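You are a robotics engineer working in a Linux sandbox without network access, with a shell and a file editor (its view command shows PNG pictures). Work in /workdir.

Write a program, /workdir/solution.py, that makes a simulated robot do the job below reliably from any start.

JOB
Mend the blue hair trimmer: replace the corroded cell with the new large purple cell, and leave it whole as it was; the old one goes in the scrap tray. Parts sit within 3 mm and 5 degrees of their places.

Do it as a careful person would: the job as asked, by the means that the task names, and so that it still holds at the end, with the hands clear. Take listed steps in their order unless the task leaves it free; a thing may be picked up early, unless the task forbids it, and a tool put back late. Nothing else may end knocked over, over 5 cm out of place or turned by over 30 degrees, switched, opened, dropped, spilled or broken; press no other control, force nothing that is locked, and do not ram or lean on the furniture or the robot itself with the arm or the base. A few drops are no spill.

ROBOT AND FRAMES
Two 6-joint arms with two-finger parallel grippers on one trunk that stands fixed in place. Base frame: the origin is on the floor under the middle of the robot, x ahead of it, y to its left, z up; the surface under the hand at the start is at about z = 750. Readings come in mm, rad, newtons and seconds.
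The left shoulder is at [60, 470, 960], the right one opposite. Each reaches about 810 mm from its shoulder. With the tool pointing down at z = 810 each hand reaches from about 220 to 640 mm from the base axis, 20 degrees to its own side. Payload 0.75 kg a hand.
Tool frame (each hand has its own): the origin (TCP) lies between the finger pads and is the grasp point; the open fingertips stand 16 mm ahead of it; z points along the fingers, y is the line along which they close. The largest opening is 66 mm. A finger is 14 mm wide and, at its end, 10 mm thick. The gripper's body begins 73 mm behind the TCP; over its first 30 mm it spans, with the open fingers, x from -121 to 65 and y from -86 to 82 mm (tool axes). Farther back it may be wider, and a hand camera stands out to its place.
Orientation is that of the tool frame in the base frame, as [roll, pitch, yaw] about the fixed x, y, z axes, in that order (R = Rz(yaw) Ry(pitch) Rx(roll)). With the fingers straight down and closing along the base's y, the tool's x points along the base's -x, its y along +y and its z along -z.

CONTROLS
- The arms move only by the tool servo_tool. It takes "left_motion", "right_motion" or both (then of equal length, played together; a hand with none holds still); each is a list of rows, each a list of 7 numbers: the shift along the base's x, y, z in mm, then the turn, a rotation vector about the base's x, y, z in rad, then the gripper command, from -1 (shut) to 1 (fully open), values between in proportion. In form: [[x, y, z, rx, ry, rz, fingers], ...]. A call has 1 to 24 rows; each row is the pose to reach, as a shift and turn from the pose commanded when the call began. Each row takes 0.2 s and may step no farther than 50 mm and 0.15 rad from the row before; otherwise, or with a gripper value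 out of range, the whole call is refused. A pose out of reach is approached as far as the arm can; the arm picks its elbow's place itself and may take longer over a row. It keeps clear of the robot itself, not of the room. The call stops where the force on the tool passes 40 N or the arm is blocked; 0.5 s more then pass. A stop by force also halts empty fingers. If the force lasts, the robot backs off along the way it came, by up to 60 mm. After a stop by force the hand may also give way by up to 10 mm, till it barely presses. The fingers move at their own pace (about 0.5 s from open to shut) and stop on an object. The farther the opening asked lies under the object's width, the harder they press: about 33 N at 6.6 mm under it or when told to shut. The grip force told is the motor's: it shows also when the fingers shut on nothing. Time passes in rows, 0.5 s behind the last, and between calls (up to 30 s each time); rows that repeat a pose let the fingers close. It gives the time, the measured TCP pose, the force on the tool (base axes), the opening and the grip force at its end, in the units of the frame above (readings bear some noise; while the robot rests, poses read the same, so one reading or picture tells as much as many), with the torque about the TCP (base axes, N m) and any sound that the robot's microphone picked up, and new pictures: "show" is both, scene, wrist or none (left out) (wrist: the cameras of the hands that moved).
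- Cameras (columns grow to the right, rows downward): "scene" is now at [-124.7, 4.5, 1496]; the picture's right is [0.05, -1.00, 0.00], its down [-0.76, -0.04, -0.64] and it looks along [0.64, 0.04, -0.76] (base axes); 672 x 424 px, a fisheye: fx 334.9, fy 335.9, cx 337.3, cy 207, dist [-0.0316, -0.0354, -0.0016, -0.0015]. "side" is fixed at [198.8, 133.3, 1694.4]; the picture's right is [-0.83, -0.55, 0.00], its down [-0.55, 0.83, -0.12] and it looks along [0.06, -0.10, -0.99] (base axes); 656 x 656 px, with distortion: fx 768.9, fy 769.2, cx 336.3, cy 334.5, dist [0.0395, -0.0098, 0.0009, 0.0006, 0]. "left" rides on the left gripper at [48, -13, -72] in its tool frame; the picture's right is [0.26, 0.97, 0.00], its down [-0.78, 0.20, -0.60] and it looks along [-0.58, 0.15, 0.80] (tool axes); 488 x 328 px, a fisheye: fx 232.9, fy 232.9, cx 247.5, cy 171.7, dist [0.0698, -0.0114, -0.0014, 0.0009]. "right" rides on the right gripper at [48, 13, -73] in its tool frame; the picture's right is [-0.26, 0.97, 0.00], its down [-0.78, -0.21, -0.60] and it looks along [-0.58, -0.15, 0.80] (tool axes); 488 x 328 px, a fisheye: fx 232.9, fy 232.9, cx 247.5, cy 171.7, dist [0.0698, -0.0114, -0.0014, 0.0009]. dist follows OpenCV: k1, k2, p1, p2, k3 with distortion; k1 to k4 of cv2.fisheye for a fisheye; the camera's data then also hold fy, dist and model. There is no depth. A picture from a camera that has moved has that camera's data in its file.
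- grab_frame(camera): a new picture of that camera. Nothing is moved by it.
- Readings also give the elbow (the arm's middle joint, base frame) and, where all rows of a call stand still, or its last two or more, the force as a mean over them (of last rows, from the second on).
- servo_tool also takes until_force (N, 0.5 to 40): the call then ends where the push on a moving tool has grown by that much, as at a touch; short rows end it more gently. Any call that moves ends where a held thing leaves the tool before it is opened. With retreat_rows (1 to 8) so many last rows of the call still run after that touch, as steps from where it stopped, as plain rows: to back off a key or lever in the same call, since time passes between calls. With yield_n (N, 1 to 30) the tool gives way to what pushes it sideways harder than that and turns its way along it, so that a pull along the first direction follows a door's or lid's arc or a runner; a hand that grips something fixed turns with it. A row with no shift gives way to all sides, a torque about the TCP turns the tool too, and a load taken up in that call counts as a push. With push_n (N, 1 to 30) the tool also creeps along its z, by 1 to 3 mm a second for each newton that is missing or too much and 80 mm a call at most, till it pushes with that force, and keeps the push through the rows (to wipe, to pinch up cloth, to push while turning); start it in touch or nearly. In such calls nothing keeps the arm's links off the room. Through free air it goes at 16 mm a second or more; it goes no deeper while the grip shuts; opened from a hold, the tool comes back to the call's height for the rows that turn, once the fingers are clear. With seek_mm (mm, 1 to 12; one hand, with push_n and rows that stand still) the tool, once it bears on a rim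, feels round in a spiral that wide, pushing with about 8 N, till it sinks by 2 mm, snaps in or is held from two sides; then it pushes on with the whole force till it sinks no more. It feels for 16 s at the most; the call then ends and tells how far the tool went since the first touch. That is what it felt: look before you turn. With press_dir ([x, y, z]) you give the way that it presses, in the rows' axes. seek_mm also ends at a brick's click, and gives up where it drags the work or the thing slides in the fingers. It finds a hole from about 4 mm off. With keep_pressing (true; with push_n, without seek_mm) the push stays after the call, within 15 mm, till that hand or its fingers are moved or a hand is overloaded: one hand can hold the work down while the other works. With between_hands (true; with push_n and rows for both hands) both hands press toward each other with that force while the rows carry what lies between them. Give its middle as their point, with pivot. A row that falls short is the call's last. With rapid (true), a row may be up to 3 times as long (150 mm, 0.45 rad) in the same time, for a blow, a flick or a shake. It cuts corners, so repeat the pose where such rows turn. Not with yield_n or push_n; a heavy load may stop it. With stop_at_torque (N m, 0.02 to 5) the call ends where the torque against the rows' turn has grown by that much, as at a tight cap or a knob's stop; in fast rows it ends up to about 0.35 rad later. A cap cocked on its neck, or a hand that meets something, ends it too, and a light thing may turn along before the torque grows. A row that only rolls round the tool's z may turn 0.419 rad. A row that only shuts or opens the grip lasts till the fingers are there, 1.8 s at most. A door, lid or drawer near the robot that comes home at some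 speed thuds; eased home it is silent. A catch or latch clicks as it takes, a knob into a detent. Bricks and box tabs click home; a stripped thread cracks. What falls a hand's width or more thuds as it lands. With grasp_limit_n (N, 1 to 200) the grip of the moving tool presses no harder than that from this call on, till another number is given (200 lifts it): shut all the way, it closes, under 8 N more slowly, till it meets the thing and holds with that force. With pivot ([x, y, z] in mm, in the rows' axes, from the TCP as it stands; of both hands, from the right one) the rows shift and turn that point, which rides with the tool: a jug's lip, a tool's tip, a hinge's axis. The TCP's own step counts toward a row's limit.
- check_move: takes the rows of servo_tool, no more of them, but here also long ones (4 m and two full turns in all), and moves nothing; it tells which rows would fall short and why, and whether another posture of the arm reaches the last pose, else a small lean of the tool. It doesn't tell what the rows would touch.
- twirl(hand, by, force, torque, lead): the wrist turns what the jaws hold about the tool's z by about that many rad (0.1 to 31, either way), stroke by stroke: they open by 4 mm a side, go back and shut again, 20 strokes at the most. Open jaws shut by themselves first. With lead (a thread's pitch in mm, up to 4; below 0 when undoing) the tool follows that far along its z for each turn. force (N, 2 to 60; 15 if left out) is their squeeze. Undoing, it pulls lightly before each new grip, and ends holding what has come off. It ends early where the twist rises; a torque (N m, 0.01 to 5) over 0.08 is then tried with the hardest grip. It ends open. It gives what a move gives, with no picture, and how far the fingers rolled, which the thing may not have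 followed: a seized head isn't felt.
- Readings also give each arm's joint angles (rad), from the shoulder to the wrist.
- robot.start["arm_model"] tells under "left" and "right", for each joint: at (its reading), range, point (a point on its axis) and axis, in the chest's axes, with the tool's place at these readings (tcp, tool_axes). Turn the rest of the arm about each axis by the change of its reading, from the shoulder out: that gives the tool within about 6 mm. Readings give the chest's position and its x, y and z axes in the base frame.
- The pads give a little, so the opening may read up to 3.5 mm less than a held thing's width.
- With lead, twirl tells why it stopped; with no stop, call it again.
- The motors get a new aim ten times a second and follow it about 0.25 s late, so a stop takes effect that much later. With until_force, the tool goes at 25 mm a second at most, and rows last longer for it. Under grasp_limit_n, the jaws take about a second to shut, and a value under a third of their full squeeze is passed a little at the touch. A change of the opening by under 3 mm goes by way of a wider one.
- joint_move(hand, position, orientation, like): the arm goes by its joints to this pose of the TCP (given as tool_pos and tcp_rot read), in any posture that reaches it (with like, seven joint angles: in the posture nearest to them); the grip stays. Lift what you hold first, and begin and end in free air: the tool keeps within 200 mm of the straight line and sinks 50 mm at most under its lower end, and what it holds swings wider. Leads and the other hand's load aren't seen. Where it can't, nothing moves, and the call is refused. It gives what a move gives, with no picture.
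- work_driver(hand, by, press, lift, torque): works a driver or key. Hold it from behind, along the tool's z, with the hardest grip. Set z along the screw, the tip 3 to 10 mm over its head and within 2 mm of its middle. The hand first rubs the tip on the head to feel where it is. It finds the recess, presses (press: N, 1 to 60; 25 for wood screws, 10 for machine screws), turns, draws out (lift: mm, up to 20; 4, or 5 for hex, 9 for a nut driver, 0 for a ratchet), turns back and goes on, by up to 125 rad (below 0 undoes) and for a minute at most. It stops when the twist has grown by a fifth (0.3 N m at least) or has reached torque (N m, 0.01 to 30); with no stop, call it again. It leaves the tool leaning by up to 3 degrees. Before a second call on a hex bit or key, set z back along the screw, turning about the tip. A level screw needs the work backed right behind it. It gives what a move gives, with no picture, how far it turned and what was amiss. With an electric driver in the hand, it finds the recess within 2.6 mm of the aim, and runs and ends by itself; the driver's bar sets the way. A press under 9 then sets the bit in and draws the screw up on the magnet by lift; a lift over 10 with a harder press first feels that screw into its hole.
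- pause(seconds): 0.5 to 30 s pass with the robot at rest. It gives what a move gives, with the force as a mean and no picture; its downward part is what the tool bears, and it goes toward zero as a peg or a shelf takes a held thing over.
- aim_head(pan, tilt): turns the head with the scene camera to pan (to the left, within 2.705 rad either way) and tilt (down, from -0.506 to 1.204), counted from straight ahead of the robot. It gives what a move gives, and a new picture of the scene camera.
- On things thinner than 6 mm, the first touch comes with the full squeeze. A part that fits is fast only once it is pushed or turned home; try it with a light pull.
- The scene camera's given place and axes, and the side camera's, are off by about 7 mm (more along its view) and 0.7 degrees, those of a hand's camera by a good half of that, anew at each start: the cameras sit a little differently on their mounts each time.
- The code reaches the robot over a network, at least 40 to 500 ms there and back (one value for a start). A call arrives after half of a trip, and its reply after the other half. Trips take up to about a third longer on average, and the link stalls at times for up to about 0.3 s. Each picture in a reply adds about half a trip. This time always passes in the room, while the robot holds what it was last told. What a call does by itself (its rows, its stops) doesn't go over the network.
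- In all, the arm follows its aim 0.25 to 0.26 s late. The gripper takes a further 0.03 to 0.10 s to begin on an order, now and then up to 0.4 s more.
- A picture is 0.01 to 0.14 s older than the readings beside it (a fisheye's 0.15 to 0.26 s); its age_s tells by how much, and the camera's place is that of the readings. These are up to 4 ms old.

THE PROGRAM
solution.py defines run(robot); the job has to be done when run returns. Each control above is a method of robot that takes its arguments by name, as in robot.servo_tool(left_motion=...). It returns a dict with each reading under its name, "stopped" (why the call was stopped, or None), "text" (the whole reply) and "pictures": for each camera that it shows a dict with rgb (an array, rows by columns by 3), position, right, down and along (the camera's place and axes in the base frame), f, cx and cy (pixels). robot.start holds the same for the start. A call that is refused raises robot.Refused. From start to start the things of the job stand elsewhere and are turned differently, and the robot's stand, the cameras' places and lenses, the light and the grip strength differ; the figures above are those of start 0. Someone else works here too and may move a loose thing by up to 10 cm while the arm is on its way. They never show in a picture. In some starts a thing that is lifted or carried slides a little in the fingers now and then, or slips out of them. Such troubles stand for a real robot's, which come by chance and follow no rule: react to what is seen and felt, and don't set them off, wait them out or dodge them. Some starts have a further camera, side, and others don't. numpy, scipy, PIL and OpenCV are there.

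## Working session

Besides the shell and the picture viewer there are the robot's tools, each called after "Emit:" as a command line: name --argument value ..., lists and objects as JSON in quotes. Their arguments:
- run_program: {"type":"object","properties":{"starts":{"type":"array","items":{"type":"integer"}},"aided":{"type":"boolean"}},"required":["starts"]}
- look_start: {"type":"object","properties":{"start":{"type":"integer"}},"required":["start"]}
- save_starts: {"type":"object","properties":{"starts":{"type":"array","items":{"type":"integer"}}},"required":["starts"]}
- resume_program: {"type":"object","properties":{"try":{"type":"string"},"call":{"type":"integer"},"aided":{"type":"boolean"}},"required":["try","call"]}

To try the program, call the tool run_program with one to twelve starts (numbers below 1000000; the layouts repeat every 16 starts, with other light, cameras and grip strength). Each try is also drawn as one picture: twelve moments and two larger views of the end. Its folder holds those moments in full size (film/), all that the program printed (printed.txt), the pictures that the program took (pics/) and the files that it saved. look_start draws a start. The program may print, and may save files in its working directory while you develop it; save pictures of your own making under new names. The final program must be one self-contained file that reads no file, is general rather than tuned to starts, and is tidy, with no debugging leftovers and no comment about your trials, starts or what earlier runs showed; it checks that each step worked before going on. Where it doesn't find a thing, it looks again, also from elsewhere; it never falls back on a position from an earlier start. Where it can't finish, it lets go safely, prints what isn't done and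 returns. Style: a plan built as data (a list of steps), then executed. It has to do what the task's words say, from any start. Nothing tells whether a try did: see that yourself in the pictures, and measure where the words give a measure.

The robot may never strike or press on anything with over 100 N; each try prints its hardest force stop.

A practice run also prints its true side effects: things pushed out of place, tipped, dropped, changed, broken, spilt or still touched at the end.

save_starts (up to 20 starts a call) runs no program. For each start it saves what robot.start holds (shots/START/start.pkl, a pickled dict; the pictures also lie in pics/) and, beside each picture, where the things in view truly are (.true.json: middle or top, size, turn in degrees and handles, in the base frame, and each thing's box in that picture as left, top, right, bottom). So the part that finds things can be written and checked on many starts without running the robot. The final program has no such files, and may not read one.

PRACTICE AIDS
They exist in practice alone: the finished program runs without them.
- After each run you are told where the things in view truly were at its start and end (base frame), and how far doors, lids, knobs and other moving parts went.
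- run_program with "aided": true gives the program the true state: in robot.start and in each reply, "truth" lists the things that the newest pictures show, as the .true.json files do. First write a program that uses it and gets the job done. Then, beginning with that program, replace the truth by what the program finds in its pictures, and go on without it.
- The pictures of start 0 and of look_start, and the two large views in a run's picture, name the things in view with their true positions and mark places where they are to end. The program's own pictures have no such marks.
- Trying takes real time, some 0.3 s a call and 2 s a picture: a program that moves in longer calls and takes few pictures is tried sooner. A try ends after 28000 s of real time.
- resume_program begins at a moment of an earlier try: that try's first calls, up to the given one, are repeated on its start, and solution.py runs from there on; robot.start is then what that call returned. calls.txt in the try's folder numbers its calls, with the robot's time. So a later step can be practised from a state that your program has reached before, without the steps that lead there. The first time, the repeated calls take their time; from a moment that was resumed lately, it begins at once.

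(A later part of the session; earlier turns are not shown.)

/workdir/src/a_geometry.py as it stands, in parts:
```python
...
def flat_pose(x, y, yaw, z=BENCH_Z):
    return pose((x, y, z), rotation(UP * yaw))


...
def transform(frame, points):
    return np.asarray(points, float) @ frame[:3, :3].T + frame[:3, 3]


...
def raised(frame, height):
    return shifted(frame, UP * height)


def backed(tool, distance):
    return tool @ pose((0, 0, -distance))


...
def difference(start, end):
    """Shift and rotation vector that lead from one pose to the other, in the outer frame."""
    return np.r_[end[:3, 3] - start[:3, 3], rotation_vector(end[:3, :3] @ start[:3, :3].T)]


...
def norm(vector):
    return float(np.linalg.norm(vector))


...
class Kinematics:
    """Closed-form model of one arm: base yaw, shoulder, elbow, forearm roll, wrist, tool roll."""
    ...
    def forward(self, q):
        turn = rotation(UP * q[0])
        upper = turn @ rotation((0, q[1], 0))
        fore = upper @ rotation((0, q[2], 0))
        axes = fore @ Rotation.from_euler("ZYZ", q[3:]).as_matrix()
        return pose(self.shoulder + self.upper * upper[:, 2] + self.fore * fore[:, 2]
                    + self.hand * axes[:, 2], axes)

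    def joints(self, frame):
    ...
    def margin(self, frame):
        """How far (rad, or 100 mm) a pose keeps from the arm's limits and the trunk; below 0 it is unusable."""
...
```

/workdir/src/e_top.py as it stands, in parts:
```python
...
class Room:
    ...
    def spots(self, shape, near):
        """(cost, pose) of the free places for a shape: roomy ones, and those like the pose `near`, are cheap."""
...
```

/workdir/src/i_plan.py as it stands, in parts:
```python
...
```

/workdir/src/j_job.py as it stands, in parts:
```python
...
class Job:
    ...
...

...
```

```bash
        """Get clear of the things on the bench: straight up, then back along the fingers."""
        lacking = BENCH_Z + 52 - self.pose[2, 3]
        if lacking > 3:
            self.line(raised(self.pose, lacking), step=8)
        lacking = BENCH_Z + 90 - self.pose[2, 3]
        if lacking > 10 and self.margin(backed(self.pose, lacking + 10)) > 0:
            self.line(backed(self.pose, lacking + 10))

    def park(self):
        if not self.parked:
            if self.pose[2, 3] < BENCH_Z + 140:
                self.hover(self.rest)
            self.jump(self.rest)
            self.parked = True

    def take(self, thing, grasp):
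        """Close the fingers on a thing, looking at it all the way down."""
        frame = pose(axes=rotation((grasp.roll, 0, 0))) @ grasp.frame
        self.hover(backed(thing.pose @ frame, HOVER))
        self.track(thing, 35)
        self.grip(grasp.opening)
        self.line(raised(thing.pose @ frame, 30))
        self.track(thing, 15)
        self.line(raised(thing.pose @ frame, 24))
        self.settle(raised(thing.pose @ frame, 22))
        self.line(thing.pose @ frame, step=6)
        self.track(thing, 8, sure=False)
        self.settle(thing.pose @ frame)
        self.rig.tell(self, "at grasp", thing.pose @ frame)
        if abs(self.pose[2, 3] - (thing.pose @ frame)[2, 3]) > 3:
            raise Failure(f"the fingers don't get round the {thing.name}")
        self.grip(0)
        self.rig.tell(self, "gripped", thing.pose @ frame)
        if abs(self.width - grasp.width) > 2.5:
            raise Failure(f"the fingers didn't close on the {thing.name}")
        thing.put(thing.pose, 2)

    def adopt(self, thing, held):
        """From now on a thing goes with the fingers."""
        self.load, self.held, thing.pose = thing, held, None

    def pick_up(self, thing, grasp):
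        self.take(thing, grasp)
        self.adopt(thing, inverse(grasp.frame))
        self.line(raised(self.pose, CARRY_HEIGHT), step=10)
        self.check_load()

    def carry(self, place):
        """Take the held thing to a pose, keeping it level."""
        path = self.level_path(self.pose, place @ inverse(self.held))
        if path is None:
            raise Failure(f"the {self.load.name} can't be carried there")
        self.follow(path)

    def bring(self, target, place, tolerance=15):
        """Carry the held thing to a pose in the frame of another thing, following that if it has moved."""
        for _ in range(3):
            self.carry(target.pose @ place)
            try:
                return self.track(target, tolerance)
            except Moved:
                continue
        raise Failure(f"the {target.name} doesn't stay in place")

    def lower(self, place):
        """Let the held thing down on a pose until it bears on something."""
        target = place @ inverse(self.held)
        self.line(raised(target, 12), step=10)
        for height in range(8, -15, -3):
            self.line(raised(target, height))
            self.rig.tell(self, f"lower {height}", target)
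            if self.pose[2, 3] - target[2, 3] - height > 2.5:
                return

    def let_go(self, clearance=12.0):
        """Stop pressing, open by so many mm, and rise."""
        self.load = None
        self.relax()
        self.grip(min(max(self.opening, self.width + clearance), FULL_OPENING))
        self.rise()

    def put_down(self, place, askew=False):
        """Set the held thing down at a pose, and see it lie there."""
        thing = self.load
        self.carry(raised(place, CARRY_HEIGHT))
        self.check_load()
        self.lower(place)
        thing.askew = askew
        thing.put(place, 5)
        self.let_go()
        self.track(thing, 50)


class Rig:
    """The robot, its latest readings and the sounds that it has heard."""

    def __init__(self, robot):
        self.robot = robot
        self.reply = robot.start
        self.sounds = ""
        self.belief = Belief()
        self.hands = [Hand(self, "left"), Hand(self, "right")]

    def call(self, name, **arguments):
        self.reply = getattr(self.robot, name)(**arguments)
        self.sounds += str(self.reply.get("heard", ""))
        return self.reply

    def picture(self, camera):
        return View(self.robot.grab_frame(camera=camera)["pictures"][camera])

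    def note(self, *details):
        pass

    def tell(self, *details):
        pass
E
rm src/f_arm.py
cat > src/i_plan.py <<'E'


# ---------------------------------------------------------------- choosing hands, grasps and places

# The left hand holds the trimmer down while the right one pulls.
NOSE_HOLD = Grasp(tool_pose((-78, 0, 22), math.pi, 0.5), FULL_OPENING, 41.5)
COVER_PULL = Grasp(tool_pose((-14, 0, 30.5), 0, 0.5), FULL_OPENING, 45)
SIDE_HOLD = Grasp(tool_pose((-22, 0, 18.5), math.pi, 0.58), FULL_OPENING, 45)
CELL_PULL = Grasp(fingertips_at((43, 0, 7), 0, 0.25), 19, 16.4)

LEANS = [(heading, lean, 4 * abs(lean - 0.25)) for heading in (0, math.pi) for lean in (0, 0.25, 0.45)]
TRIMMER_GRASPS = [Grasp(fingertips_at((x, 0, 4.5), heading, lean), FULL_OPENING, 45, cost + abs(x - 5) / 15)
                  for x in (-20, 5, 30) for heading, lean, cost in LEANS]
COVER_GRASPS = [Grasp(fingertips_at((x, 0, 16), heading, lean), FULL_OPENING, 45, cost + abs(x - 12) / 15)
                for x in (-12, 12, 36) for heading, lean, cost in LEANS]
CELL_GRASPS = [Grasp(fingertips_at((-9.5, 0, -4), heading, lean), 32, 16.4, cost + 15 * abs(roll), roll)
               for roll in (0, -0.2, 0.2) for heading, lean, cost in LEANS]

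Transfer = namedtuple("Transfer", "cost hand grasp goal")


def effort(hand, tool, opening, room, least_margin=0.03):
    """How awkward a tool pose near the bench is: close to the arm's limits, or to things round about."""
    margin = hand.margin(tool)
    if margin > least_margin:
        margin = min(margin, hand.margin(raised(tool, CARRY_HEIGHT)), hand.margin(backed(tool, HOVER)))
    if margin <= least_margin:
        return math.inf
    parts = transform(tool, [(3, opening / 2 + 6, 12), (3, -opening / 2 - 6, 12), (-115, 0, -80)])
    lacking = np.maximum(16 - room.at(parts), 0) * (parts[:, 2] < BENCH_Z + (25, 25, 35))
    return (max(0.25 - margin, 0) / 0.08) ** 2 + (np.minimum(lacking, 30) / (8, 8, 20)) ** 2 @ np.ones(3)


def cheapest_transfer(starts, goals, room, extra=lambda goal: 0.0):
    """The cheapest way to take a thing from one of (cost, hand, grasp, tool pose) to one of (cost, pose).

    `extra` is a further cost of a goal that takes longer to work out.
    """
    best = Transfer(math.inf, None, None, None)
    starts = sorted(starts, key=lambda start: start[0])
    for goal_cost, goal in sorted(goals, key=lambda goal: goal[0]):
        if goal_cost + starts[0][0] >= best.cost:
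            break
        goal_cost += extra(goal)
        for start_cost, hand, grasp, tool in starts:
            if goal_cost + start_cost >= best.cost:
                break
            cost = goal_cost + start_cost + effort(hand, goal @ grasp.frame, grasp.opening, room)
            if cost < best.cost and hand.level_path(raised(tool, CARRY_HEIGHT),
                                                    raised(goal @ grasp.frame, CARRY_HEIGHT)):
                best = Transfer(cost, hand, grasp, goal)
    return best


def ways_to_take(hands, frame, grasps, room):
    """(cost, hand, grasp, tool pose) for a thing that lies at a pose."""
    for grasp in grasps:
        tool = frame @ pose(axes=rotation((grasp.roll, 0, 0))) @ grasp.frame
        for hand in hands:
            yield grasp.cost + effort(hand, tool, grasp.opening, room), hand, grasp, tool


def way_held(hand):
    """The like for what a hand holds already."""
    return [(0.0, hand, Grasp(inverse(hand.held), hand.width + 12, hand.width), raised(hand.pose, -CARRY_HEIGHT))]
E
cat > src/j_job.py <<'E'


# ---------------------------------------------------------------- the job

HEAD_AIMS = [(0.1, 0.95), (0.55, 0.9), (-0.45, 0.9)]
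ATTEMPTS = 7


class Job:
    def __init__(self, robot):
        self.rig = Rig(robot)
        self.hands = self.left, self.right = self.rig.hands
        self.things = self.trimmer, self.cover, self.old_cell, self.new_cell, self.tray = [
            Thing(self.rig.belief, name, shape) for name, shape in (
                ("trimmer", CLOSED), ("cover", loose_cover()), ("corroded cell", loose_cell("pink")),
                ("new cell", loose_cell("purple")), ("scrap tray", scrap_tray()))]
        self.head_error = np.zeros(3)
        self.bare = None
        self.home = None

    # ---- finding things

    def head_view(self, pan, tilt):
        self.park()
        self.rig.call("aim_head", pan=pan, tilt=tilt)
        view = self.rig.picture("scene")
        view.pose = shifted(view.pose, self.head_error)
        return view

    def viewpoints(self):
        """Pictures of the bench from the head, then from the hands held high over it."""
        for pan, tilt in HEAD_AIMS:
            yield self.head_view(pan, tilt)
        for hand, outward in zip(self.hands, (1, -1)):
            for x, y in ((300, 120), (300, 340), (470, 340), (420, 160)):
                self.work_with(hand).hover(tool_pose((x, y * outward, BENCH_Z + 190), 0, 0.3))
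                yield hand.look()

    def examine(self, thing):
        """Look at a thing from close above; False if it isn't there."""
        options = [(hand, tool_pose((*thing.pose[:2, 3], BENCH_Z + 105), yaw_of(thing.pose) + heading, lean))
                   for hand in self.hands for heading in np.radians([0, 90, 180, 270]) for lean in (0.3, 0.6)]
        hand, tool = max(options, key=lambda option: min(option[0].margin(option[1]), 0.3)
                         - apart(option[0].pose, option[1])[0] / 5000)
        if hand.margin(tool) < 0:
            return False
        self.work_with(hand).hover(tool)
        view = hand.look()
        if thing is self.trimmer and self.bare is not None:
            shares = {}
            for index, thing.shape in enumerate((CLOSED, LOADED, EMPTY)):
                shares[index] = hand.match(view, thing, thing.pose).share
            thing.shape = (CLOSED, LOADED, EMPTY)[max(shares, key=shares.get)]
        return hand.find(thing, view)

    def hunt(self, thing):
        """Look for a thing from one place after another, until a hand's camera has it."""
        for view in self.viewpoints():
            for frame, _ in sightings(view, thing.shape):
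                thing.put(frame)
                if self.examine(thing):
                    return
        thing.pose = None
        raise Failure(f"the {thing.name} is nowhere to be seen")

    def need(self, *things):
        for thing in things:
            if thing.pose is None:
                self.hunt(thing)

    def room(self, without=None):
        return Room(self.bare, [thing for thing in self.things if thing is not without and thing.pose is not None])

    # ---- moving things

    def park(self):
        for hand in self.hands:
            hand.park()

    def work_with(self, hand):
        """Get the other hand out of the way."""
        self.hands[hand is self.left].park()
        return hand

    def pick_up_for(self, thing, grasps, goals, extra=lambda goal: 0.0):
        """Pick a thing up so that it can be put at one of the goals; if no hand can do both, hand it on."""
        room = self.room(thing)
        starts = list(ways_to_take(self.hands, thing.pose, grasps, room))
        transfer = cheapest_transfer(starts, goals, room, extra)
        if transfer.hand is None and len(goals) < 20:
            def onward(spot):
                return cheapest_transfer(ways_to_take(self.hands, spot, grasps, room), goals, room).cost
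            self.move(thing, grasps, list(room.spots(thing.shape, goals[0][1]))[::7], onward)
            transfer = cheapest_transfer(ways_to_take(self.hands, thing.pose, grasps, room), goals, room)
        if transfer.hand is None:
            raise Failure(f"no hand can move the {thing.name} as is needed")
        self.rig.tell(transfer.hand, "plan", transfer)
        self.work_with(transfer.hand).pick_up(thing, transfer.grasp)
        return transfer

    def move(self, thing, grasps, goals, extra=lambda goal: 0.0):
        transfer = self.pick_up_for(thing, grasps, goals, extra)
        transfer.hand.put_down(transfer.goal)

    def set_aside(self, hand):
        """Put what a hand holds on a free part of the bench."""
        room = self.room()
        transfer = cheapest_transfer(way_held(hand), room.spots(hand.load.shape, hand.pose @ hand.held), room)
        if transfer.hand is None:
            raise Failure(f"there is no room for the {hand.load.name}")
        self.rig.tell(hand, "plan", transfer)
        hand.put_down(transfer.goal)

    def bring_within_reach(self):
        """Lay the trimmer where both hands can work on it, unless it lies so already."""
        room = self.room(self.trimmer)
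        grasps = [(self.left, NOSE_HOLD), (self.right, COVER_PULL), (self.left, SIDE_HOLD), (self.right, CELL_PULL)]

        def awkwardness(frame, least_margin=0.08):
            total = 0.0
            for hand, grasp in grasps if self.trimmer.shape is CLOSED else grasps[2:]:
                if total < math.inf:
                    total += effort(hand, frame @ grasp.frame, grasp.opening, room, least_margin)
            return total

        if awkwardness(self.trimmer.pose, 0.04) > 25:
            self.move(self.trimmer, TRIMMER_GRASPS, list(room.spots(CLOSED, self.trimmer.pose)), awkwardness)

    def pull_off(self, part, hold, pull, force, held):
        """The left hand holds the trimmer down, the right one pulls a part off it and keeps it."""
        self.bring_within_reach()
        self.work_with(self.left).take(self.trimmer, hold)
        self.right.take(self.trimmer, pull)
        self.left.press(force)
        start = self.right.pose
        self.right.adopt(part, held)
        for height in (4, 8, 12, 17, 24, CARRY_HEIGHT):
            self.right.line(raised(start, height), step=8)
            self.rig.tell(self.right, f"pull {height}", start)
        self.left.let_go()
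        self.left.park()
        self.right.check_load()

    def snap_in(self, hand, seat, most_force):
        """Push the held part into its seat in the trimmer; False if it doesn't snap in."""
        target = self.trimmer.pose @ seat @ inverse(hand.held)
        self.rig.sounds = ""
        hand.line(raised(target, 18))
        hand.settle(raised(target, 16))
        for height in (12, 9, 6, 3, 0):
            hand.line(raised(target, height))
            self.rig.tell(hand, f"in {height}", target)
        for force in range(4, most_force + 1, 4):
            snapped = "snap" in self.rig.sounds
            hand.press(4)
            self.rig.tell(hand, f"press {force}", target)
            if snapped:
                break
        if "snap" in self.rig.sounds:
            return True
        hand.relax()
        hand.line(raised(target, 30), step=8)
        return False

    # ---- steps

    def survey(self):
        self.bare = None
        view = self.head_view(*HEAD_AIMS[0])
        self.hunt(self.trimmer)
        for frame, _ in sightings(view, CLOSED):
            if apart(frame, self.trimmer.pose)[0] < 35:
                self.head_error = self.trimmer.pose[:3, 3] - frame[:3, 3]
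        view.pose = shifted(view.pose, self.head_error)
        for thing in (self.new_cell, self.tray):
            for frame, _ in sightings(view, thing.shape, 1):
                thing.put(frame)
        self.need(self.new_cell, self.tray)
        self.bare = bare_bench(view)
        for thing in (self.trimmer, self.new_cell, self.tray):
            self.bare |= footprint(thing, 15)
        self.home = self.trimmer.pose

    def take_cover_off(self):
        if self.trimmer.shape is CLOSED:
            self.pull_off(self.cover, NOSE_HOLD, COVER_PULL, 8, inverse(COVER_PULL.frame))
            self.trimmer.shape = LOADED
            self.set_aside(self.right)
        self.need(self.cover)

    def in_tray(self, frame):
        return covered(transform(inverse(self.tray.pose), frame[:3, 3]), -50, 50, 38) and frame[2, 3] < BENCH_Z + 24

    def scrap_old_cell(self):
        self.need(self.tray)
        places = [(abs(math.sin(yaw)) * 3, flat_pose(0, 0, yaw, 13)) for yaw in np.radians(range(0, 360, 20))]
        goals = [(cost, self.tray.pose @ place) for cost, place in places]
        if self.trimmer.shape is LOADED:
            self.pull_off(self.old_cell, SIDE_HOLD, CELL_PULL, 15, inverse(CELL_PULL.frame) @ CELL_SEAT)
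            self.trimmer.shape = EMPTY
            transfer = cheapest_transfer(way_held(self.right), goals, self.room(self.tray))
            if transfer.hand is None:
                raise Failure("the scrap tray is out of this hand's reach")
        else:
            self.need(self.old_cell)
            if self.in_tray(self.old_cell.pose):
                return
            transfer = self.pick_up_for(self.old_cell, CELL_GRASPS, goals)
        place = inverse(self.tray.pose) @ transfer.goal
        transfer.hand.bring(self.tray, raised(place, CARRY_HEIGHT + 10), 30)
        transfer.hand.put_down(self.tray.pose @ place, askew=True)
        if not self.in_tray(self.old_cell.pose):
            raise Failure("the corroded cell missed the scrap tray")

    def fit_new_cell(self):
        if self.trimmer.shape is LOADED:
            return
        self.need(self.new_cell)
        hand = self.pick_up_for(self.new_cell, CELL_GRASPS, [(0, self.trimmer.pose @ CELL_SEAT)]).hand
        hand.bring(self.trimmer, raised(CELL_SEAT, CARRY_HEIGHT))
        for aside in (0, 1.5, -1.5):
            hand.bring(self.trimmer, raised(CELL_SEAT, 22), 8)
            hand.check_load()
            if self.snap_in(hand, shifted(CELL_SEAT, (aside, 0, 0)), 24):
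                self.trimmer.shape = LOADED
                hand.let_go(3.5)
                self.trimmer.put(self.trimmer.pose, 5)
                return hand.track(self.trimmer, 50)
        raise Failure("the new cell doesn't snap in")

    def put_cover_on(self):
        if self.trimmer.shape is CLOSED:
            return
        self.need(self.cover)
        hand = self.pick_up_for(self.cover, COVER_GRASPS, [(0, self.trimmer.pose)]).hand
        for aside in (0, 2, -2):
            lookouts = [pose((0, y, 35)) for y in (-55, 55)]
            lookout = max(lookouts, key=lambda place: hand.margin(self.trimmer.pose @ place @ inverse(hand.held)))
            hand.bring(self.trimmer, lookout)
            hand.carry(raised(self.trimmer.pose, 26))
            hand.check_load()
            if self.snap_in(hand, pose((aside, 0, 0)), 16):
                self.trimmer.shape = CLOSED
                hand.let_go()
                self.trimmer.put(self.trimmer.pose, 5)
                return hand.track(self.trimmer, 50)
        raise Failure("the cover doesn't snap on")

    def put_trimmer_back(self):
        distance, turn = apart(self.home, self.trimmer.pose)
        if distance > 20 or turn > 0.17:
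            self.move(self.trimmer, TRIMMER_GRASPS, [(0, self.home)])

    # ---- trouble

    def clear_hands(self):
        """Set down what is still held, let go and park."""
        for hand in self.hands:
            if hand.load and hand.width < 10:
                hand.load.askew, hand.load = True, None
            if not hand.load and not hand.parked:
                hand.let_go(3.5)
                hand.park()
        for hand in self.hands:
            if hand.load:
                hand.relax()
                hand.rise()
                self.set_aside(hand)
        self.park()

    def recover(self, trouble):
        self.clear_hands()
        if self.bare is not None and not isinstance(trouble, Moved):
            if self.trimmer.pose is None or not self.examine(self.trimmer):
                self.hunt(self.trimmer)

    def attempt(self, step):
        """Do a step, recovering from trouble and trying again; False if it can't be done."""
        trouble = None
        for _ in range(ATTEMPTS):
            try:
                if trouble:
                    self.recover(trouble)
                step(self)
                return True
            except (Failure, self.rig.robot.Refused) as failure:
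                print(f"Trouble: {failure}")
                trouble = failure
        return False


PLAN = [
    ("find the trimmer, the new cell and the scrap tray", Job.survey),
    ("take the cover off", Job.take_cover_off),
    ("put the corroded cell in the scrap tray", Job.scrap_old_cell),
    ("fit the new cell", Job.fit_new_cell),
    ("put the cover back on", Job.put_cover_on),
    ("put the trimmer back where it lay", Job.put_trimmer_back),
    ("take the hands clear", Job.park),
]


def run(robot):
    job = Job(robot)
    for index, (name, step) in enumerate(PLAN):
        if not job.attempt(step):
            job.attempt(Job.clear_hands)
            print("Not done: " + "; ".join(name for name, _ in PLAN[index:]))
            return
    print("Done: the trimmer has its new cell and is closed; the corroded cell is in the scrap tray.")
E
cat > dev.py <<'E'
import glob,pickle,sys,os,traceback,time
for _f in sorted(glob.glob('/workdir/src/*.py')): exec(compile(open(_f).read(),_f,'exec'),globals())
job_run=run
np.set_printoptions(precision=1,suppress=True,linewidth=190)
def _slim(r):
    if not r.get('pictures'): return r
    return {**r,'pictures':{c:{**p,'rgb':p['rgb'].astype(np.uint8)} for c,p in r['pictures'].items()}}
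class Proxy:
    def __init__(s,r): s._r=r; s.start=r.start; s.Refused=r.Refused; s.log=[]; s.last=r.start
    def __getattr__(s,n):
        def f(**k):
            r=getattr(s._r,n)(**k); s.log.append((n,k,r))
            if 't' in r: s.last=r
            if r.get('heard') or r.get('stopped') or 'out of reach' in r['text']:
                print(f'[{len(s.log)}] !! t={r.get("t")}',[x for x in r['text'].split('\n') if not x.startswith(('left_','right_','t:','chest','head')) and 'joints allow' not in x])
            return r
        return f
    def truth(s,name):
        for r in [l[2] for l in s.log[::-1]]+[s.start]:
            for t in r.get('truth') or []:
                if t['name']==name and 'centre' in t: return t
def tell(rig,arm,tag='',target=None):
    r=rig.reply; n=len(rig.robot.log)
    if tag=='plan':
        g=target.grasp; print(f"[{n}] plan {arm.side[0]} cost {target.cost:.1f} grasp {g.frame[:3,3]} axis {g.frame[:3,2]*10} roll {g.roll} goal {target.goal[:3,3]} {np.degrees(yaw_of(target.goal)):.0f}"); return
    e=difference(target,arm.pose); T=getattr(rig,'frame',None)
    ax=rotation(UP*(yaw_of(target)+math.pi))
    print(f"[{n}] {tag} {arm.side[0]} t={r['t']} e={e[:3]@ax} {np.degrees(e[3:])@ax} F={np.array(arm.reading('force'))@ax} w={arm.width} m={arm.margin(arm.pose):.2f}")
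Rig.tell=tell
def harness(fn):
    def run(robot):
        px=Proxy(robot); old=sys.stdout; sys.stdout=open('out.txt','w',buffering=1); err=None; t0=time.time()
        try: fn(px)
        except Exception: err=traceback.format_exc(); print(err)
        print('END calls',len(px.log),'t',px.last['t'],'real',round(time.time()-t0),'cpu',round(time.process_time()))
        sys.stdout=old
        pickle.dump((px.start,px.log),open('log.pkl','wb')); pickle.dump(NOTES,open('notes.pkl','wb'))
        L=open('out.txt').read().split('\n')
        print('\n'.join(l[:150] for l in L if l.startswith(('Trouble','Done','Not done','END'))))
        if err: print(err[-700:])
    return run
def overlay(v,feats,seen,s=2,im=None,gamma=0.6):
    if im is None: im=cv2.resize((255*(v.rgb/255)**gamma).astype(np.uint8),None,fx=s,fy=s,interpolation=cv2.INTER_CUBIC)
    P,N,T=edge_points(v,feats,seen)
    if len(P)==0: return im
    px=v.project(transform(seen,P)); o,w=match_edges(v,px,N,T,2.5)
    for p,oo,ww in zip(px,o,w):
        q=np.round(((p+.5)*s-.5)).astype(int); im[max(q[1],0):q[1]+2,max(q[0],0):q[0]+2]=(0,255,0) if ww>.2 and abs(oo)<1.2 else (255,0,0)
    return im
NOTES=[]
def shape_name(t): return 'closed' if t.shape is CLOSED else 'loaded' if t.shape is LOADED else 'empty' if t.shape is EMPTY else t.name.split()[0]
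def _note(rig,arm,view,thing,res):
    seen,share,count=res[:3]; nm=shape_name(thing)
    n=len(rig.robot.log); f=view.pose@seen
    if thing is arm.load:
        d=difference(np.eye(4),inverse(arm.held)@arm.mount@seen); print(f'[{n}] held {arm.side[0]} {nm} {share:.2f}/{count} d={d[:3]} {np.degrees(d[3:])} w={arm.width}')
    else:
        d=difference(np.eye(4),inverse(thing.pose)@f); print(f'[{n}] see {arm.side[0]} {nm} {share:.2f}/{count} at {f[:3,3]} {np.degrees(yaw_of(f)):.1f} d={d[:3]} {np.degrees(d[3:])} err={arm.offset} {np.degrees(rotation_vector(arm.turn))}')
    os.makedirs('ov',exist_ok=True); cv2.imwrite(f'ov/{n:03d}_{nm}.jpg',overlay(view,thing.shape.edges,seen)[...,::-1])
    NOTES.append(dict(n=n,hand=arm.side,name=nm,seen=seen,share=share,count=count,mount=arm.mount,vp=view.pose,hidden=np.packbits(view.hidden>0),held=thing is arm.load,prior=thing.pose))
Rig.note=_note
_attempt=Job.attempt
def attempt(job,step):
    robot=job.rig.robot; job.rig.robot=None; n=len(robot.log)
    shp=job.trimmer.shape; job.trimmer.shape=shape_name(job.trimmer)
    pickle.dump(job,open(f'ck_{step.__name__}.pkl','wb')); job.rig.robot=robot; job.trimmer.shape=shp
    print(f'STEP {step.__name__} log {n} t {job.rig.reply["t"]}')
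    return _attempt(job,step)
Job.attempt=attempt
def resume(px,path,stepname):
    job=pickle.load(open(f'/workdir/runs/{path}/ck_{stepname}.pkl','rb')); job.rig.robot=px; job.rig.reply={**job.rig.reply,**px.start}
    job.trimmer.shape={'closed':CLOSED,'loaded':LOADED,'empty':EMPTY}[job.trimmer.shape]
    names=[s.__name__ for _,s in PLAN]
    for name,step in PLAN[names.index(stepname):]:
        if not job.attempt(step): job.attempt(Job.clear_hands); print('Not done',name); return
    print('Done')
E
cat > solution.py <<'E'
import sys; sys.path.insert(0,'/workdir')
import dev
run=dev.harness(dev.job_run)
E
cat > t21.py <<'E'
from dev import *
import json
class Fake:
    Refused=KeyError; log=[]
    def __init__(s,i): s.start=pickle.load(open(f'shots/{i}/start.pkl','rb'))
for i in range(16):
    t0=time.time(); job=Job(Fake(i)); v=View(job.rig.reply['pictures']['scene'])
    for t in (job.trimmer,job.new_cell,job.tray): t.put(sightings(v,t.shape)[0][0])
    job.bare=bare_bench(v)
    for t in (job.trimmer,job.new_cell,job.tray): job.bare|=footprint(t,15)
    home=job.trimmer.pose; out=[]
    def f(p): return '(%.0f,%.0f,%.0f)'%(*p[:2,3],np.degrees(yaw_of(p)))
    def tell(hand,tag,tr): out.append('%s %s>%s c%.0f%s'%(hand.side[0],'',f(tr.goal),tr.cost,' roll' if tr.grasp.roll else ''))
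    job.rig.tell=tell
    for h in job.hands:
        h.park=lambda:None
        def pick(thing,grasp,h=h): h.load=thing
        def put(goal,h=h): h.load.put(goal); h.load=None
        h.pick_up=pick; h.put_down=put
    try:
        t1=time.time(); job.bring_within_reach(); out.append('|%.1fs|'%(time.time()-t1)); T=job.trimmer.pose
        room=job.room(); tr=cheapest_transfer([(0,job.right,COVER_PULL,T@COVER_PULL.frame)],room.spots(job.cover.shape,T),room); tell(job.right,'',tr); job.cover.put(tr.goal)
        out.append('| cell'); job.pick_up_for(job.new_cell,CELL_GRASPS,[(0,T@CELL_SEAT)]); job.new_cell.pose=None
        out.append('| cover'); job.pick_up_for(job.cover,COVER_GRASPS,[(0,T)]); job.cover.pose=None
    except Failure as e: out.append('FAIL '+str(e))
    print(i,f(home),*out,'%.0fs'%(time.time()-t0))
E
python t21.py
```

```text
Traceback (most recent call last):
  File "/workdir/t21.py", line 21, in <module>
    t1=time.time(); job.bring_within_reach(); out.append('|%.1fs|'%(time.time()-t1)); T=job.trimmer.pose
                    ~~~~~~~~~~~~~~~~~~~~~~^^
  File "/workdir/src/j_job.py", line 127, in bring_within_reach
    self.move(self.trimmer, TRIMMER_GRASPS, list(room.spots(CLOSED, self.trimmer.pose)), awkwardness)
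    ~~~~~~~~~^^^^^^^^^^^^^^^^^^^^^^^^^^^^^^^^^^^^^^^^^^^^^^^^^^^^^^^^^^^^^^^^^^^^^^^^^^^^^^^^^^^^^^^^
  File "/workdir/src/j_job.py", line 102, in move
    transfer = self.pick_up_for(thing, grasps, goals, extra)
  File "/workdir/src/j_job.py", line 88, in pick_up_for
    starts = list(ways_to_take(self.hands, thing.pose, grasps, room))
  File "/workdir/src/i_plan.py", line 60, in ways_to_take
    yield grasp.cost + effort(hand, tool, grasp.opening, room), hand, grasp, tool
                       ~~~~~~^^^^^^^^^^^^^^^^^^^^^^^^^^^^^^^^^
  File "/workdir/src/i_plan.py", line 30, in effort
    lacking = np.maximum(16 - room.at(parts), 0) * (parts[:, 2] < BENCH_Z + (25, 25, 35))
                                                                  ~~~~~~~~^~~~~~~~~~~~~~
TypeError: unsupported operand type(s) for +: 'float' and 'tuple'
```

```bash
cd /workdir && python - <<'E'
s=open('src/i_plan.py').read()
s=s.replace("(parts[:, 2] < BENCH_Z + (25, 25, 35))","(parts[:, 2] - BENCH_Z < (25, 25, 35))")
s=s.replace("(np.minimum(lacking, 30) / (8, 8, 20)) ** 2 @ np.ones(3)","np.square(np.minimum(lacking, 30) / (8, 8, 20)).sum()")
open('src/i_plan.py','w').write(s)
E
python t21.py
```

```text
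0 (429,157,-60) l >(449,-3,-80) c10 |0.5s| r >(429,-203,-80) c2 | cell l >(458,-54,-80) c13 | cover r >(449,-3,-80) c0 2s
1 (462,74,-90) l >(422,-6,-110) c10 |0.3s| r >(482,-226,-100) c2 | cell l >(405,-55,-110) c14 roll | cover r >(422,-6,-110) c0 2s
2 (461,40,-10) l >(381,20,-90) c4 |1.9s| r >(401,-340,-90) c3 | cell l >(381,-32,-90) c14 roll | cover r >(381,20,-90) c0 4s
3 (363,34,-55) r >(323,-6,-95) c10 |0.2s| r >(403,-246,-95) c2 | cell l >(318,-58,-95) c20 | cover r >(323,-6,-95) c0 2s
4 (347,39,-105) |0.0s| r >(367,-321,-105) c3 | cell r >(333,-12,-105) c17 roll | cover r >(347,39,-105) c6 2s
5 (383,17,-120) l >(303,17,-90) c12 |0.3s| r >(323,-323,-90) c3 | cell l >(304,-35,-90) c11 | cover r >(303,17,-90) c0 2s
6 (368,90,-65) l >(308,110,-95) c7 |0.2s| r >(428,-150,-95) c3 | cell l >(303,58,-95) c11 | cover r >(308,110,-95) c0 2s
7 (355,81,-125) l >(315,61,-95) c3 |0.3s| r >(415,-279,-95) c3 | cell l >(310,9,-95) c12 | cover r >(315,61,-95) c0 2s
8 (421,-24,-130) r >(401,16,-110) c11 |0.2s| r >(421,-344,-110) c3 | cell l >(383,-34,-110) c8 | cover r >(401,16,-110) c1 2s
9 (384,-50,-170) r >(384,-30,-100) c1 |0.2s| r >(484,-30,-100) c1 | cell l >(375,-81,-100) c10 | cover r >(384,-30,-100) c0 2s
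10 (391,-44,-130) r >(351,-4,-100) c8 |0.3s| r >(431,-364,-100) c3 | cell r >(342,-56,-100) c14 roll | cover r >(351,-4,-100) c0 2s
11 (490,90,-135) l >(370,90,-95) c12 |0.5s| r >(510,-250,-95) c3 | cell l >(365,37,-95) c10 | cover r >(370,90,-95) c1 2s
12 (393,112,-120) l >(333,72,-100) c6 |0.2s| r >(373,-288,-100) c3 | cell l >(324,21,-100) c14 | cover r >(333,72,-100) c0 2s
13 (384,-21,-85) |0.0s| r >(504,-61,-95) c2 | cell l >(388,-73,-85) c9 | cover r >(384,-21,-85) c5 2s
14 (414,4,-105) |0.0s| r >(414,-396,-105) c3 | cell r >(401,-47,-105) c13 roll | cover r >(414,4,-105) c5 2s
15 (409,98,-40) l >(329,118,-130) c10 |0.7s| r >(349,-282,-90) c4 | cell l >(296,78,-130) c11 | cover r >(329,118,-130) c1 4s
```

```bash
cd /workdir && python - <<'E'
s=open('src/i_plan.py').read()
s=s.replace('''def effort(hand, tool, opening, room, least_margin=0.03):
    """How awkward a tool pose near the bench is: close to the arm's limits, or to things round about."""''','''def strain(hand, tool, least_margin=0.03):
    """The cost of working at a tool pose close to the arm's limits."""''')
a=s.index("    if margin <= least_margin:"); b=s.index("def cheapest_transfer")
s=s[:a]+'''    return (max(0.25 - margin, 0) / 0.08) ** 2 if margin > least_margin else math.inf


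def crowding(tool, opening, room):
    """The cost of having the fingers or the gripper's body close to other things."""
    parts = transform(tool, [(3, opening / 2 + 6, 12), (3, -opening / 2 - 6, 12), (-115, 0, -80)])
    lacking = np.clip(16 - room.at(parts), 0, 30) * (parts[:, 2] - BENCH_Z < (25, 25, 35))
    return np.square(lacking / (8, 8, 20)).sum()


'''+s[b:]
s=s.replace("def cheapest_transfer(starts, goals, room, extra","def cheapest_transfer(starts, goals, extra")
s=s.replace("effort(hand, goal @ grasp.frame, grasp.opening, room)","strain(hand, goal @ grasp.frame)")
s=s.replace("effort(hand, tool, grasp.opening, room), hand","strain(hand, tool) + crowding(tool, grasp.opening, room), hand")
open('src/i_plan.py','w').write(s)
s=open('src/j_job.py').read()
s=s.replace("goals, room, extra)","goals, extra)").replace("goals, room).cost","goals).cost").replace("grasps, room), goals, room)","grasps, room), goals)")
s=s.replace("""        room = self.room()
        transfer = cheapest_transfer(way_held(hand), room.spots(hand.load.shape, hand.pose @ hand.held), room)""","""        transfer = cheapest_transfer(way_held(hand), self.room().spots(hand.load.shape, hand.pose @ hand.held))""")
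s=s.replace("goals, self.room(self.tray))","goals)")
s=s.replace("total += effort(hand, frame @ grasp.frame, grasp.opening, room, least_margin)","tool = frame @ grasp.frame\n                    total += strain(hand, tool, least_margin) + crowding(tool, grasp.opening, room)")
open('src/j_job.py','w').write(s)
s=open('t21.py').read()
s=s.replace("room.spots(job.cover.shape,T),room)","room.spots(job.cover.shape,T))")
s=s.replace("    try:\n","""    def mg(T): return ' '.join('/'.join('%.0f'%(100*h.margin(q)) for q in (T@g.frame,raised(T@g.frame,45),backed(T@g.frame,80))) for h,g in [(job.left,NOSE_HOLD),(job.right,COVER_PULL),(job.left,SIDE_HOLD),(job.right,CELL_PULL)])
    out.append(mg(home)+'\\n     ')
    try:
""")
open('t21.py','w').write(s)
E
python t21.py
```

```text
0 (429,157,-60) 0/7/13 -100/-100/-100 0/4/8 -100/-100/-100
      l >(449,-3,-80) c10 |0.8s| r >(429,-203,-80) c2 | cell l >(458,-54,-80) c2 | cover r >(449,-3,-80) c0 2s
1 (462,74,-90) 45/53/58 -100/-100/13 40/50/54 -4/-0/11
      l >(422,-6,-110) c10 |0.2s| r >(482,-226,-100) c2 | cell l >(405,-55,-110) c6 roll | cover r >(422,-6,-110) c0 2s
2 (461,40,-10) 36/43/29 -100/-100/-100 35/42/44 -100/-100/-100
      l >(381,20,-90) c4 |2.4s| r >(401,-340,-90) c3 | cell l >(381,-32,-90) c3 roll | cover r >(381,20,-90) c0 4s
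3 (363,34,-55) -17/-15/-15 19/26/34 -18/-15/-15 23/30/36
      r >(323,-6,-95) c10 |0.2s| r >(403,-246,-95) c2 | cell l >(318,-58,-95) c10 | cover r >(323,-6,-95) c0 2s
4 (347,39,-105) 43/51/58 26/29/32 41/48/54 21/19/20
      |0.0s| r >(367,-321,-105) c3 | cell r >(333,-12,-105) c9 roll | cover r >(347,39,-105) c1 2s
5 (383,17,-120) 35/43/49 -4/-5/-4 31/39/45 -8/-8/-8
      l >(303,17,-90) c12 |0.5s| r >(323,-323,-90) c3 | cell l >(304,-35,-90) c0 | cover r >(303,17,-90) c0 2s
6 (368,90,-65) -7/0/5 -1/6/21 -7/-3/-1 7/14/19
      l >(308,110,-95) c7 |0.2s| r >(428,-150,-95) c3 | cell l >(303,58,-95) c0 | cover r >(308,110,-95) c0 2s
7 (355,81,-125) 47/56/60 4/3/6 44/54/58 0/-1/-0
      l >(315,61,-95) c3 |0.3s| r >(415,-279,-95) c3 | cell l >(310,9,-95) c1 | cover r >(315,61,-95) c0 2s
8 (421,-24,-130) -3/4/1 -13/-14/-13 -5/3/5 -14/-15/-15
      r >(401,16,-110) c11 |0.3s| r >(421,-344,-110) c3 | cell l >(383,-34,-110) c0 | cover r >(401,16,-110) c1 2s
9 (384,-50,-170) -100/-100/-100 39/47/37 -100/-100/-100 4/37/64
      r >(384,-30,-100) c1 |0.4s| r >(484,-30,-100) c1 | cell r >(375,-81,-100) c3 | cover r >(384,-30,-100) c0 2s
10 (391,-44,-130) 5/12/14 -7/-9/-8 2/9/14 -11/-11/-11
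      r >(351,-4,-100) c8 |0.3s| r >(431,-364,-100) c3 | cell r >(342,-56,-100) c3 roll | cover r >(351,-4,-100) c0 2s
11 (490,90,-135) -100/-100/-100 -100/-100/2 -6/2/-100 -100/-100/-1
      l >(370,90,-95) c12 |0.6s| r >(510,-250,-95) c3 | cell l >(365,37,-95) c1 | cover r >(370,90,-95) c1 3s
12 (393,112,-120) 46/55/59 -17/-17/-17 44/53/57 -17/-17/-17
      l >(333,72,-100) c6 |0.2s| r >(373,-288,-100) c3 | cell l >(324,21,-100) c3 | cover r >(333,72,-100) c0 2s
13 (384,-21,-85) 24/32/35 41/49/53 23/30/31 46/55/64
      |0.0s| r >(504,-61,-95) c2 | cell l >(388,-73,-85) c1 | cover r >(384,-21,-85) c0 2s
14 (414,4,-105) 38/47/55 33/42/39 31/39/49 39/37/38
      |0.0s| r >(414,-396,-105) c3 | cell r >(401,-47,-105) c4 | cover r >(414,4,-105) c0 2s
15 (409,98,-40) -15/-5/-2 -100/-100/-100 -16/-8/-9 -100/-100/-100
      l >(329,118,-130) c10 |0.8s| r >(349,-282,-90) c4 | cell l >(296,78,-130) c0 | cover r >(329,118,-130) c1 4s
```

```bash
cd /workdir && cat > t22.py <<'E'
from dev import *
np.set_printoptions(precision=2)
st=pickle.load(open('shots/5/start.pkl','rb'))
for T in [(383,17,-120),(363,34,-55),(393,112,-120),(421,-24,-130)]:
    T=flat_pose(*T[:2],np.radians(T[2]))
    for side,g in [('left',NOSE_HOLD),('right',COVER_PULL),('right',CELL_PULL)]:
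        k=Kinematics(st,side); f=T@g.frame; q=k.joints(f)
        print(side,q,norm(difference(k.forward(q),f)).__round__(4),k.margin(f).__round__(2),k.shoulder,(transform(f,k.HAND_CORNERS)[:,::2]-k.TRUNK_EDGE).max(1).min().round())
print(st['arm_model']['left']['range'])
for i in range(16):
    st=pickle.load(open(f'shots/{i}/start.pkl','rb')); print(i,Kinematics(st,'left').shoulder,Kinematics(st,'right').shoulder,st['chest position'])
E
python t22.py
```

```text
left [-0.64  1.03  1.14 -0.6   1.   -1.34] 0.0 0.35 [ 60.  470.1 960. ] 175.0
right [0.97 0.99 1.18 0.08 0.47 3.01] 0.0 -0.04 [  60.  -469.9  960. ] 111.0
right [0.97 0.92 1.29 0.03 0.68 3.05] 0.0 -0.08 [  60.  -469.9  960. ] 87.0
left [-0.97  0.68  1.88  0.03  0.08  3.11] 0.0 -0.17 [ 60.  470.1 960. ] 34.0
right [0.9  1.19 0.79 0.55 1.08 1.61] 0.0 0.19 [  60.  -469.9  960. ] 113.0
right [0.86 1.15 0.83 0.27 1.11 1.71] 0.0 0.23 [  60.  -469.9  960. ] 141.0
left [-0.46  0.92  1.37 -0.61  0.98 -1.12] 0.0 0.46 [ 60.  470.1 960. ] 185.0
right [ 1.05  1.34  0.48 -0.    0.82 -3.14] 0.0 -0.17 [  60.  -469.9  960. ] 121.0
right [ 1.05  1.22  0.69 -0.    0.98 -3.14] 0.0 -0.17 [  60.  -469.9  960. ] 97.0
left [-0.65  1.4   0.38 -0.51  1.41 -1.43] 0.0 -0.02 [ 60.  470.1 960. ] 235.0
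right [ 0.89  0.96  1.25 -0.02  0.43 -3.1 ] 0.0 -0.13 [  60.  -469.9  960. ] 136.0
right [ 0.89  0.89  1.35 -0.01  0.65 -3.11] 0.0 -0.14 [  60.  -469.9  960. ] 101.0
[[-3.05433, 3.05433], [-1.81514, 1.22173], [0.0, 0.0], [0.03491, 3.10669], [-3.05433, 3.05433], [-1.8326, 2.19911], [-3.05433, 3.05433]]
0 [ 60.  470.  959.9] [  60.  -470.   959.9] [0.0, -0.0, 959.9]
1 [ 59.9 470.  959.9] [  59.9 -470.   959.9] [-0.1, -0.0, 959.9]
2 [ 59.9 470.  960.1] [  59.9 -470.   960.1] [-0.1, 0.0, 960.1]
3 [ 59.8 470.  959.9] [  59.8 -470.   959.9] [-0.2, -0.0, 959.9]
4 [ 60. 470. 960.] [  60. -470.  960.] [0.0, 0.0, 960.0]
5 [ 60.  470.1 960. ] [  60.  -469.9  960. ] [-0.0, 0.1, 960.0]
6 [ 60.1 470.  959.9] [  60.1 -470.   959.9] [0.1, 0.0, 959.9]
7 [ 59.9 470.  959.9] [  59.9 -470.   959.9] [-0.1, -0.0, 959.9]
8 [ 60.  470.1 959.9] [  60.  -469.9  959.9] [0.0, 0.1, 959.9]
9 [ 60.  469.9 959.9] [  60.  -470.1  959.9] [-0.0, -0.1, 959.9]
10 [ 60. 470. 960.] [  60. -470.  960.] [-0.0, 0.0, 960.0]
11 [ 60.  469.9 960. ] [  60.  -470.1  960. ] [0.0, -0.1, 960.0]
12 [ 60.2 469.9 959.9] [  60.2 -470.1  959.9] [0.2, -0.1, 959.9]
13 [ 59.9 469.9 960. ] [  59.9 -470.1  960. ] [-0.1, -0.1, 960.0]
14 [ 60.1 470.  960. ] [  60.1 -470.   960. ] [0.1, -0.0, 960.0]
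15 [ 60.2 470.  960. ] [  60.2 -470.   960. ] [0.2, -0.0, 960.0]
```

Emit:
run_program --starts '[13]' --aided true

```text
start 13: the program ran to its end; ended at 865 s after 505 calls; force stops 6, the hardest at 46 N; side effects: none; picture: runs/026_start13/film.png
truly, at the start (base frame, mm): large trimmer shell middle [388.0, -22.0, 764.0], turned -84.0 degrees; large purple cell middle [314.0, -13.0, 759.0], turned -111.0 degrees; blue trimmer cover middle [390.0, -40.0, 769.0], turned -84.0 degrees; scrap tray top [380.0, -235.0, 754.0], turned -90.0 degrees; scrap tray middle [380.0, -235.0, 762.0], turned -90.0 degrees; new parts tray middle [375.0, 170.0, 756.0], turned -90.0 degrees; flux brush middle [568.0, -303.0, 754.0], turned -92.0 degrees; battery cell middle [605.0, -130.0, 759.0], turned -180.0 degrees; battery cell middle [605.0, -88.0, 759.0], turned -180.0 degrees; spare cell tray middle [605.0, -90.0, 754.0], turned 90.0 degrees; brass wool pot middle [634.0, -218.0, 766.0], turned 90.0 degrees; battery cell middle [605.0, -46.0, 759.0], turned -180.0 degrees; flux tin lid middle [634.0, -298.0, 768.0], turned 90.0 degrees; flux tin middle [634.0, -298.0, 761.0], turned 90.0 degrees; charger button middle [658.0, 70.0, 775.0], slid to -0.0 (shut 0.0, open 1.0); cell charger plug middle [625.0, 277.0, 806.0], turned 0.0 degrees
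truly, at the end (base frame, mm): large trimmer shell middle [393.0, -18.0, 764.0], turned -80.0 degrees; large trimmer motor middle [388.0, 13.0, 763.0], turned -80.0 degrees; switch board middle [394.0, -21.0, 764.0], turned -80.0 degrees; large purple cell middle [537.0, -229.0, 759.0], turned -87.0 degrees; blue trimmer cover middle [547.0, -37.0, 760.0], turned -86.0 degrees; corroded cell middle [383.0, -233.0, 763.0], turned 89.0 degrees; scrap tray top [380.0, -235.0, 754.0], turned -90.0 degrees; scrap tray middle [380.0, -235.0, 762.0], turned -90.0 degrees; new parts tray middle [375.0, 170.0, 756.0], turned -90.0 degrees; stubby screwdriver middle [568.0, -460.0, 766.0], turned 95.0 degrees; flux brush middle [568.0, -303.0, 754.0], turned -92.0 degrees; contact cleaner nozzle middle [634.0, -566.0, 964.0], slid to -0.0 (shut 0.0, open 3.0); computer mouse middle [635.0, -400.0, 772.0], turned 174.0 degrees; flux tin lid middle [634.0, -298.0, 768.0], turned 90.0 degrees; contact cleaner can middle [634.0, -558.0, 853.0], turned 90.0 degrees; flux tin middle [634.0, -298.0, 761.0], turned 90.0 degrees
truly, parts that move: charger button slides from 0 (shut) to 1 (open) mm: -0 at the start, -0 to -0 on the way, -0 at the end; contact cleaner nozzle slides from 0 (shut) to 3 (open) mm: -0 at the start, -0 to -0 on the way, -0 at the end; cell charger spring contact slides from -1 (shut) to 2 (open) mm: -0.6 at the start, -0.6 to -0.6 on the way, -0.6 at the end; bit case lid turns from 0 (shut) to 115 (open) degrees: -0 at the start, -0 to -0 on the way, -0 at the end; combination pliers handle turns from 0 (shut) to 28 (open) degrees: 0 at the start, 0 to 0 on the way, 0 at the end; soldering iron button slides from 0 (shut) to 1 (open) mm: -0 at the start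, -0 to -0 on the way, -0 at the end; cell tester spring contact slides from -1 (shut) to 2 (open) mm: -0.6 at the start, -0.6 to -0.6 on the way, -0.6 at the end
Trouble: the trimmer isn't where it was
Trouble: stopped in row 4 (right hand): the force on the tool passed its limit at 41 N (the readings are from after the stop); the commanded pose is n
Trouble: stopped in row 4 (right hand): the force on the tool passed its limit at 41 N (the readings are from after the stop); the commanded pose is n
Trouble: stopped in row 4 (right hand): the force on the tool passed its limit at 43 N (the readings are from after the stop); the commanded pose is n
Trouble: stopped in row 3 (right hand): the force on the tool passed its limit at 46 N (the readings are from after the stop); the commanded pose is n
Trouble: stopped in row 4 (right hand): the force on the tool passed its limit at 44 N (the readings are from after the stop); the commanded pose is n
Trouble: stopped in row 4 (right hand): the force on the tool passed its limit at 44 N (the readings are from after the stop); the commanded pose is n
Not done: fit the new cell; put the cover back on; put the trimmer back where it lay; take the hands clear
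END calls 505 t 865.1 real 1358 cpu 96
```

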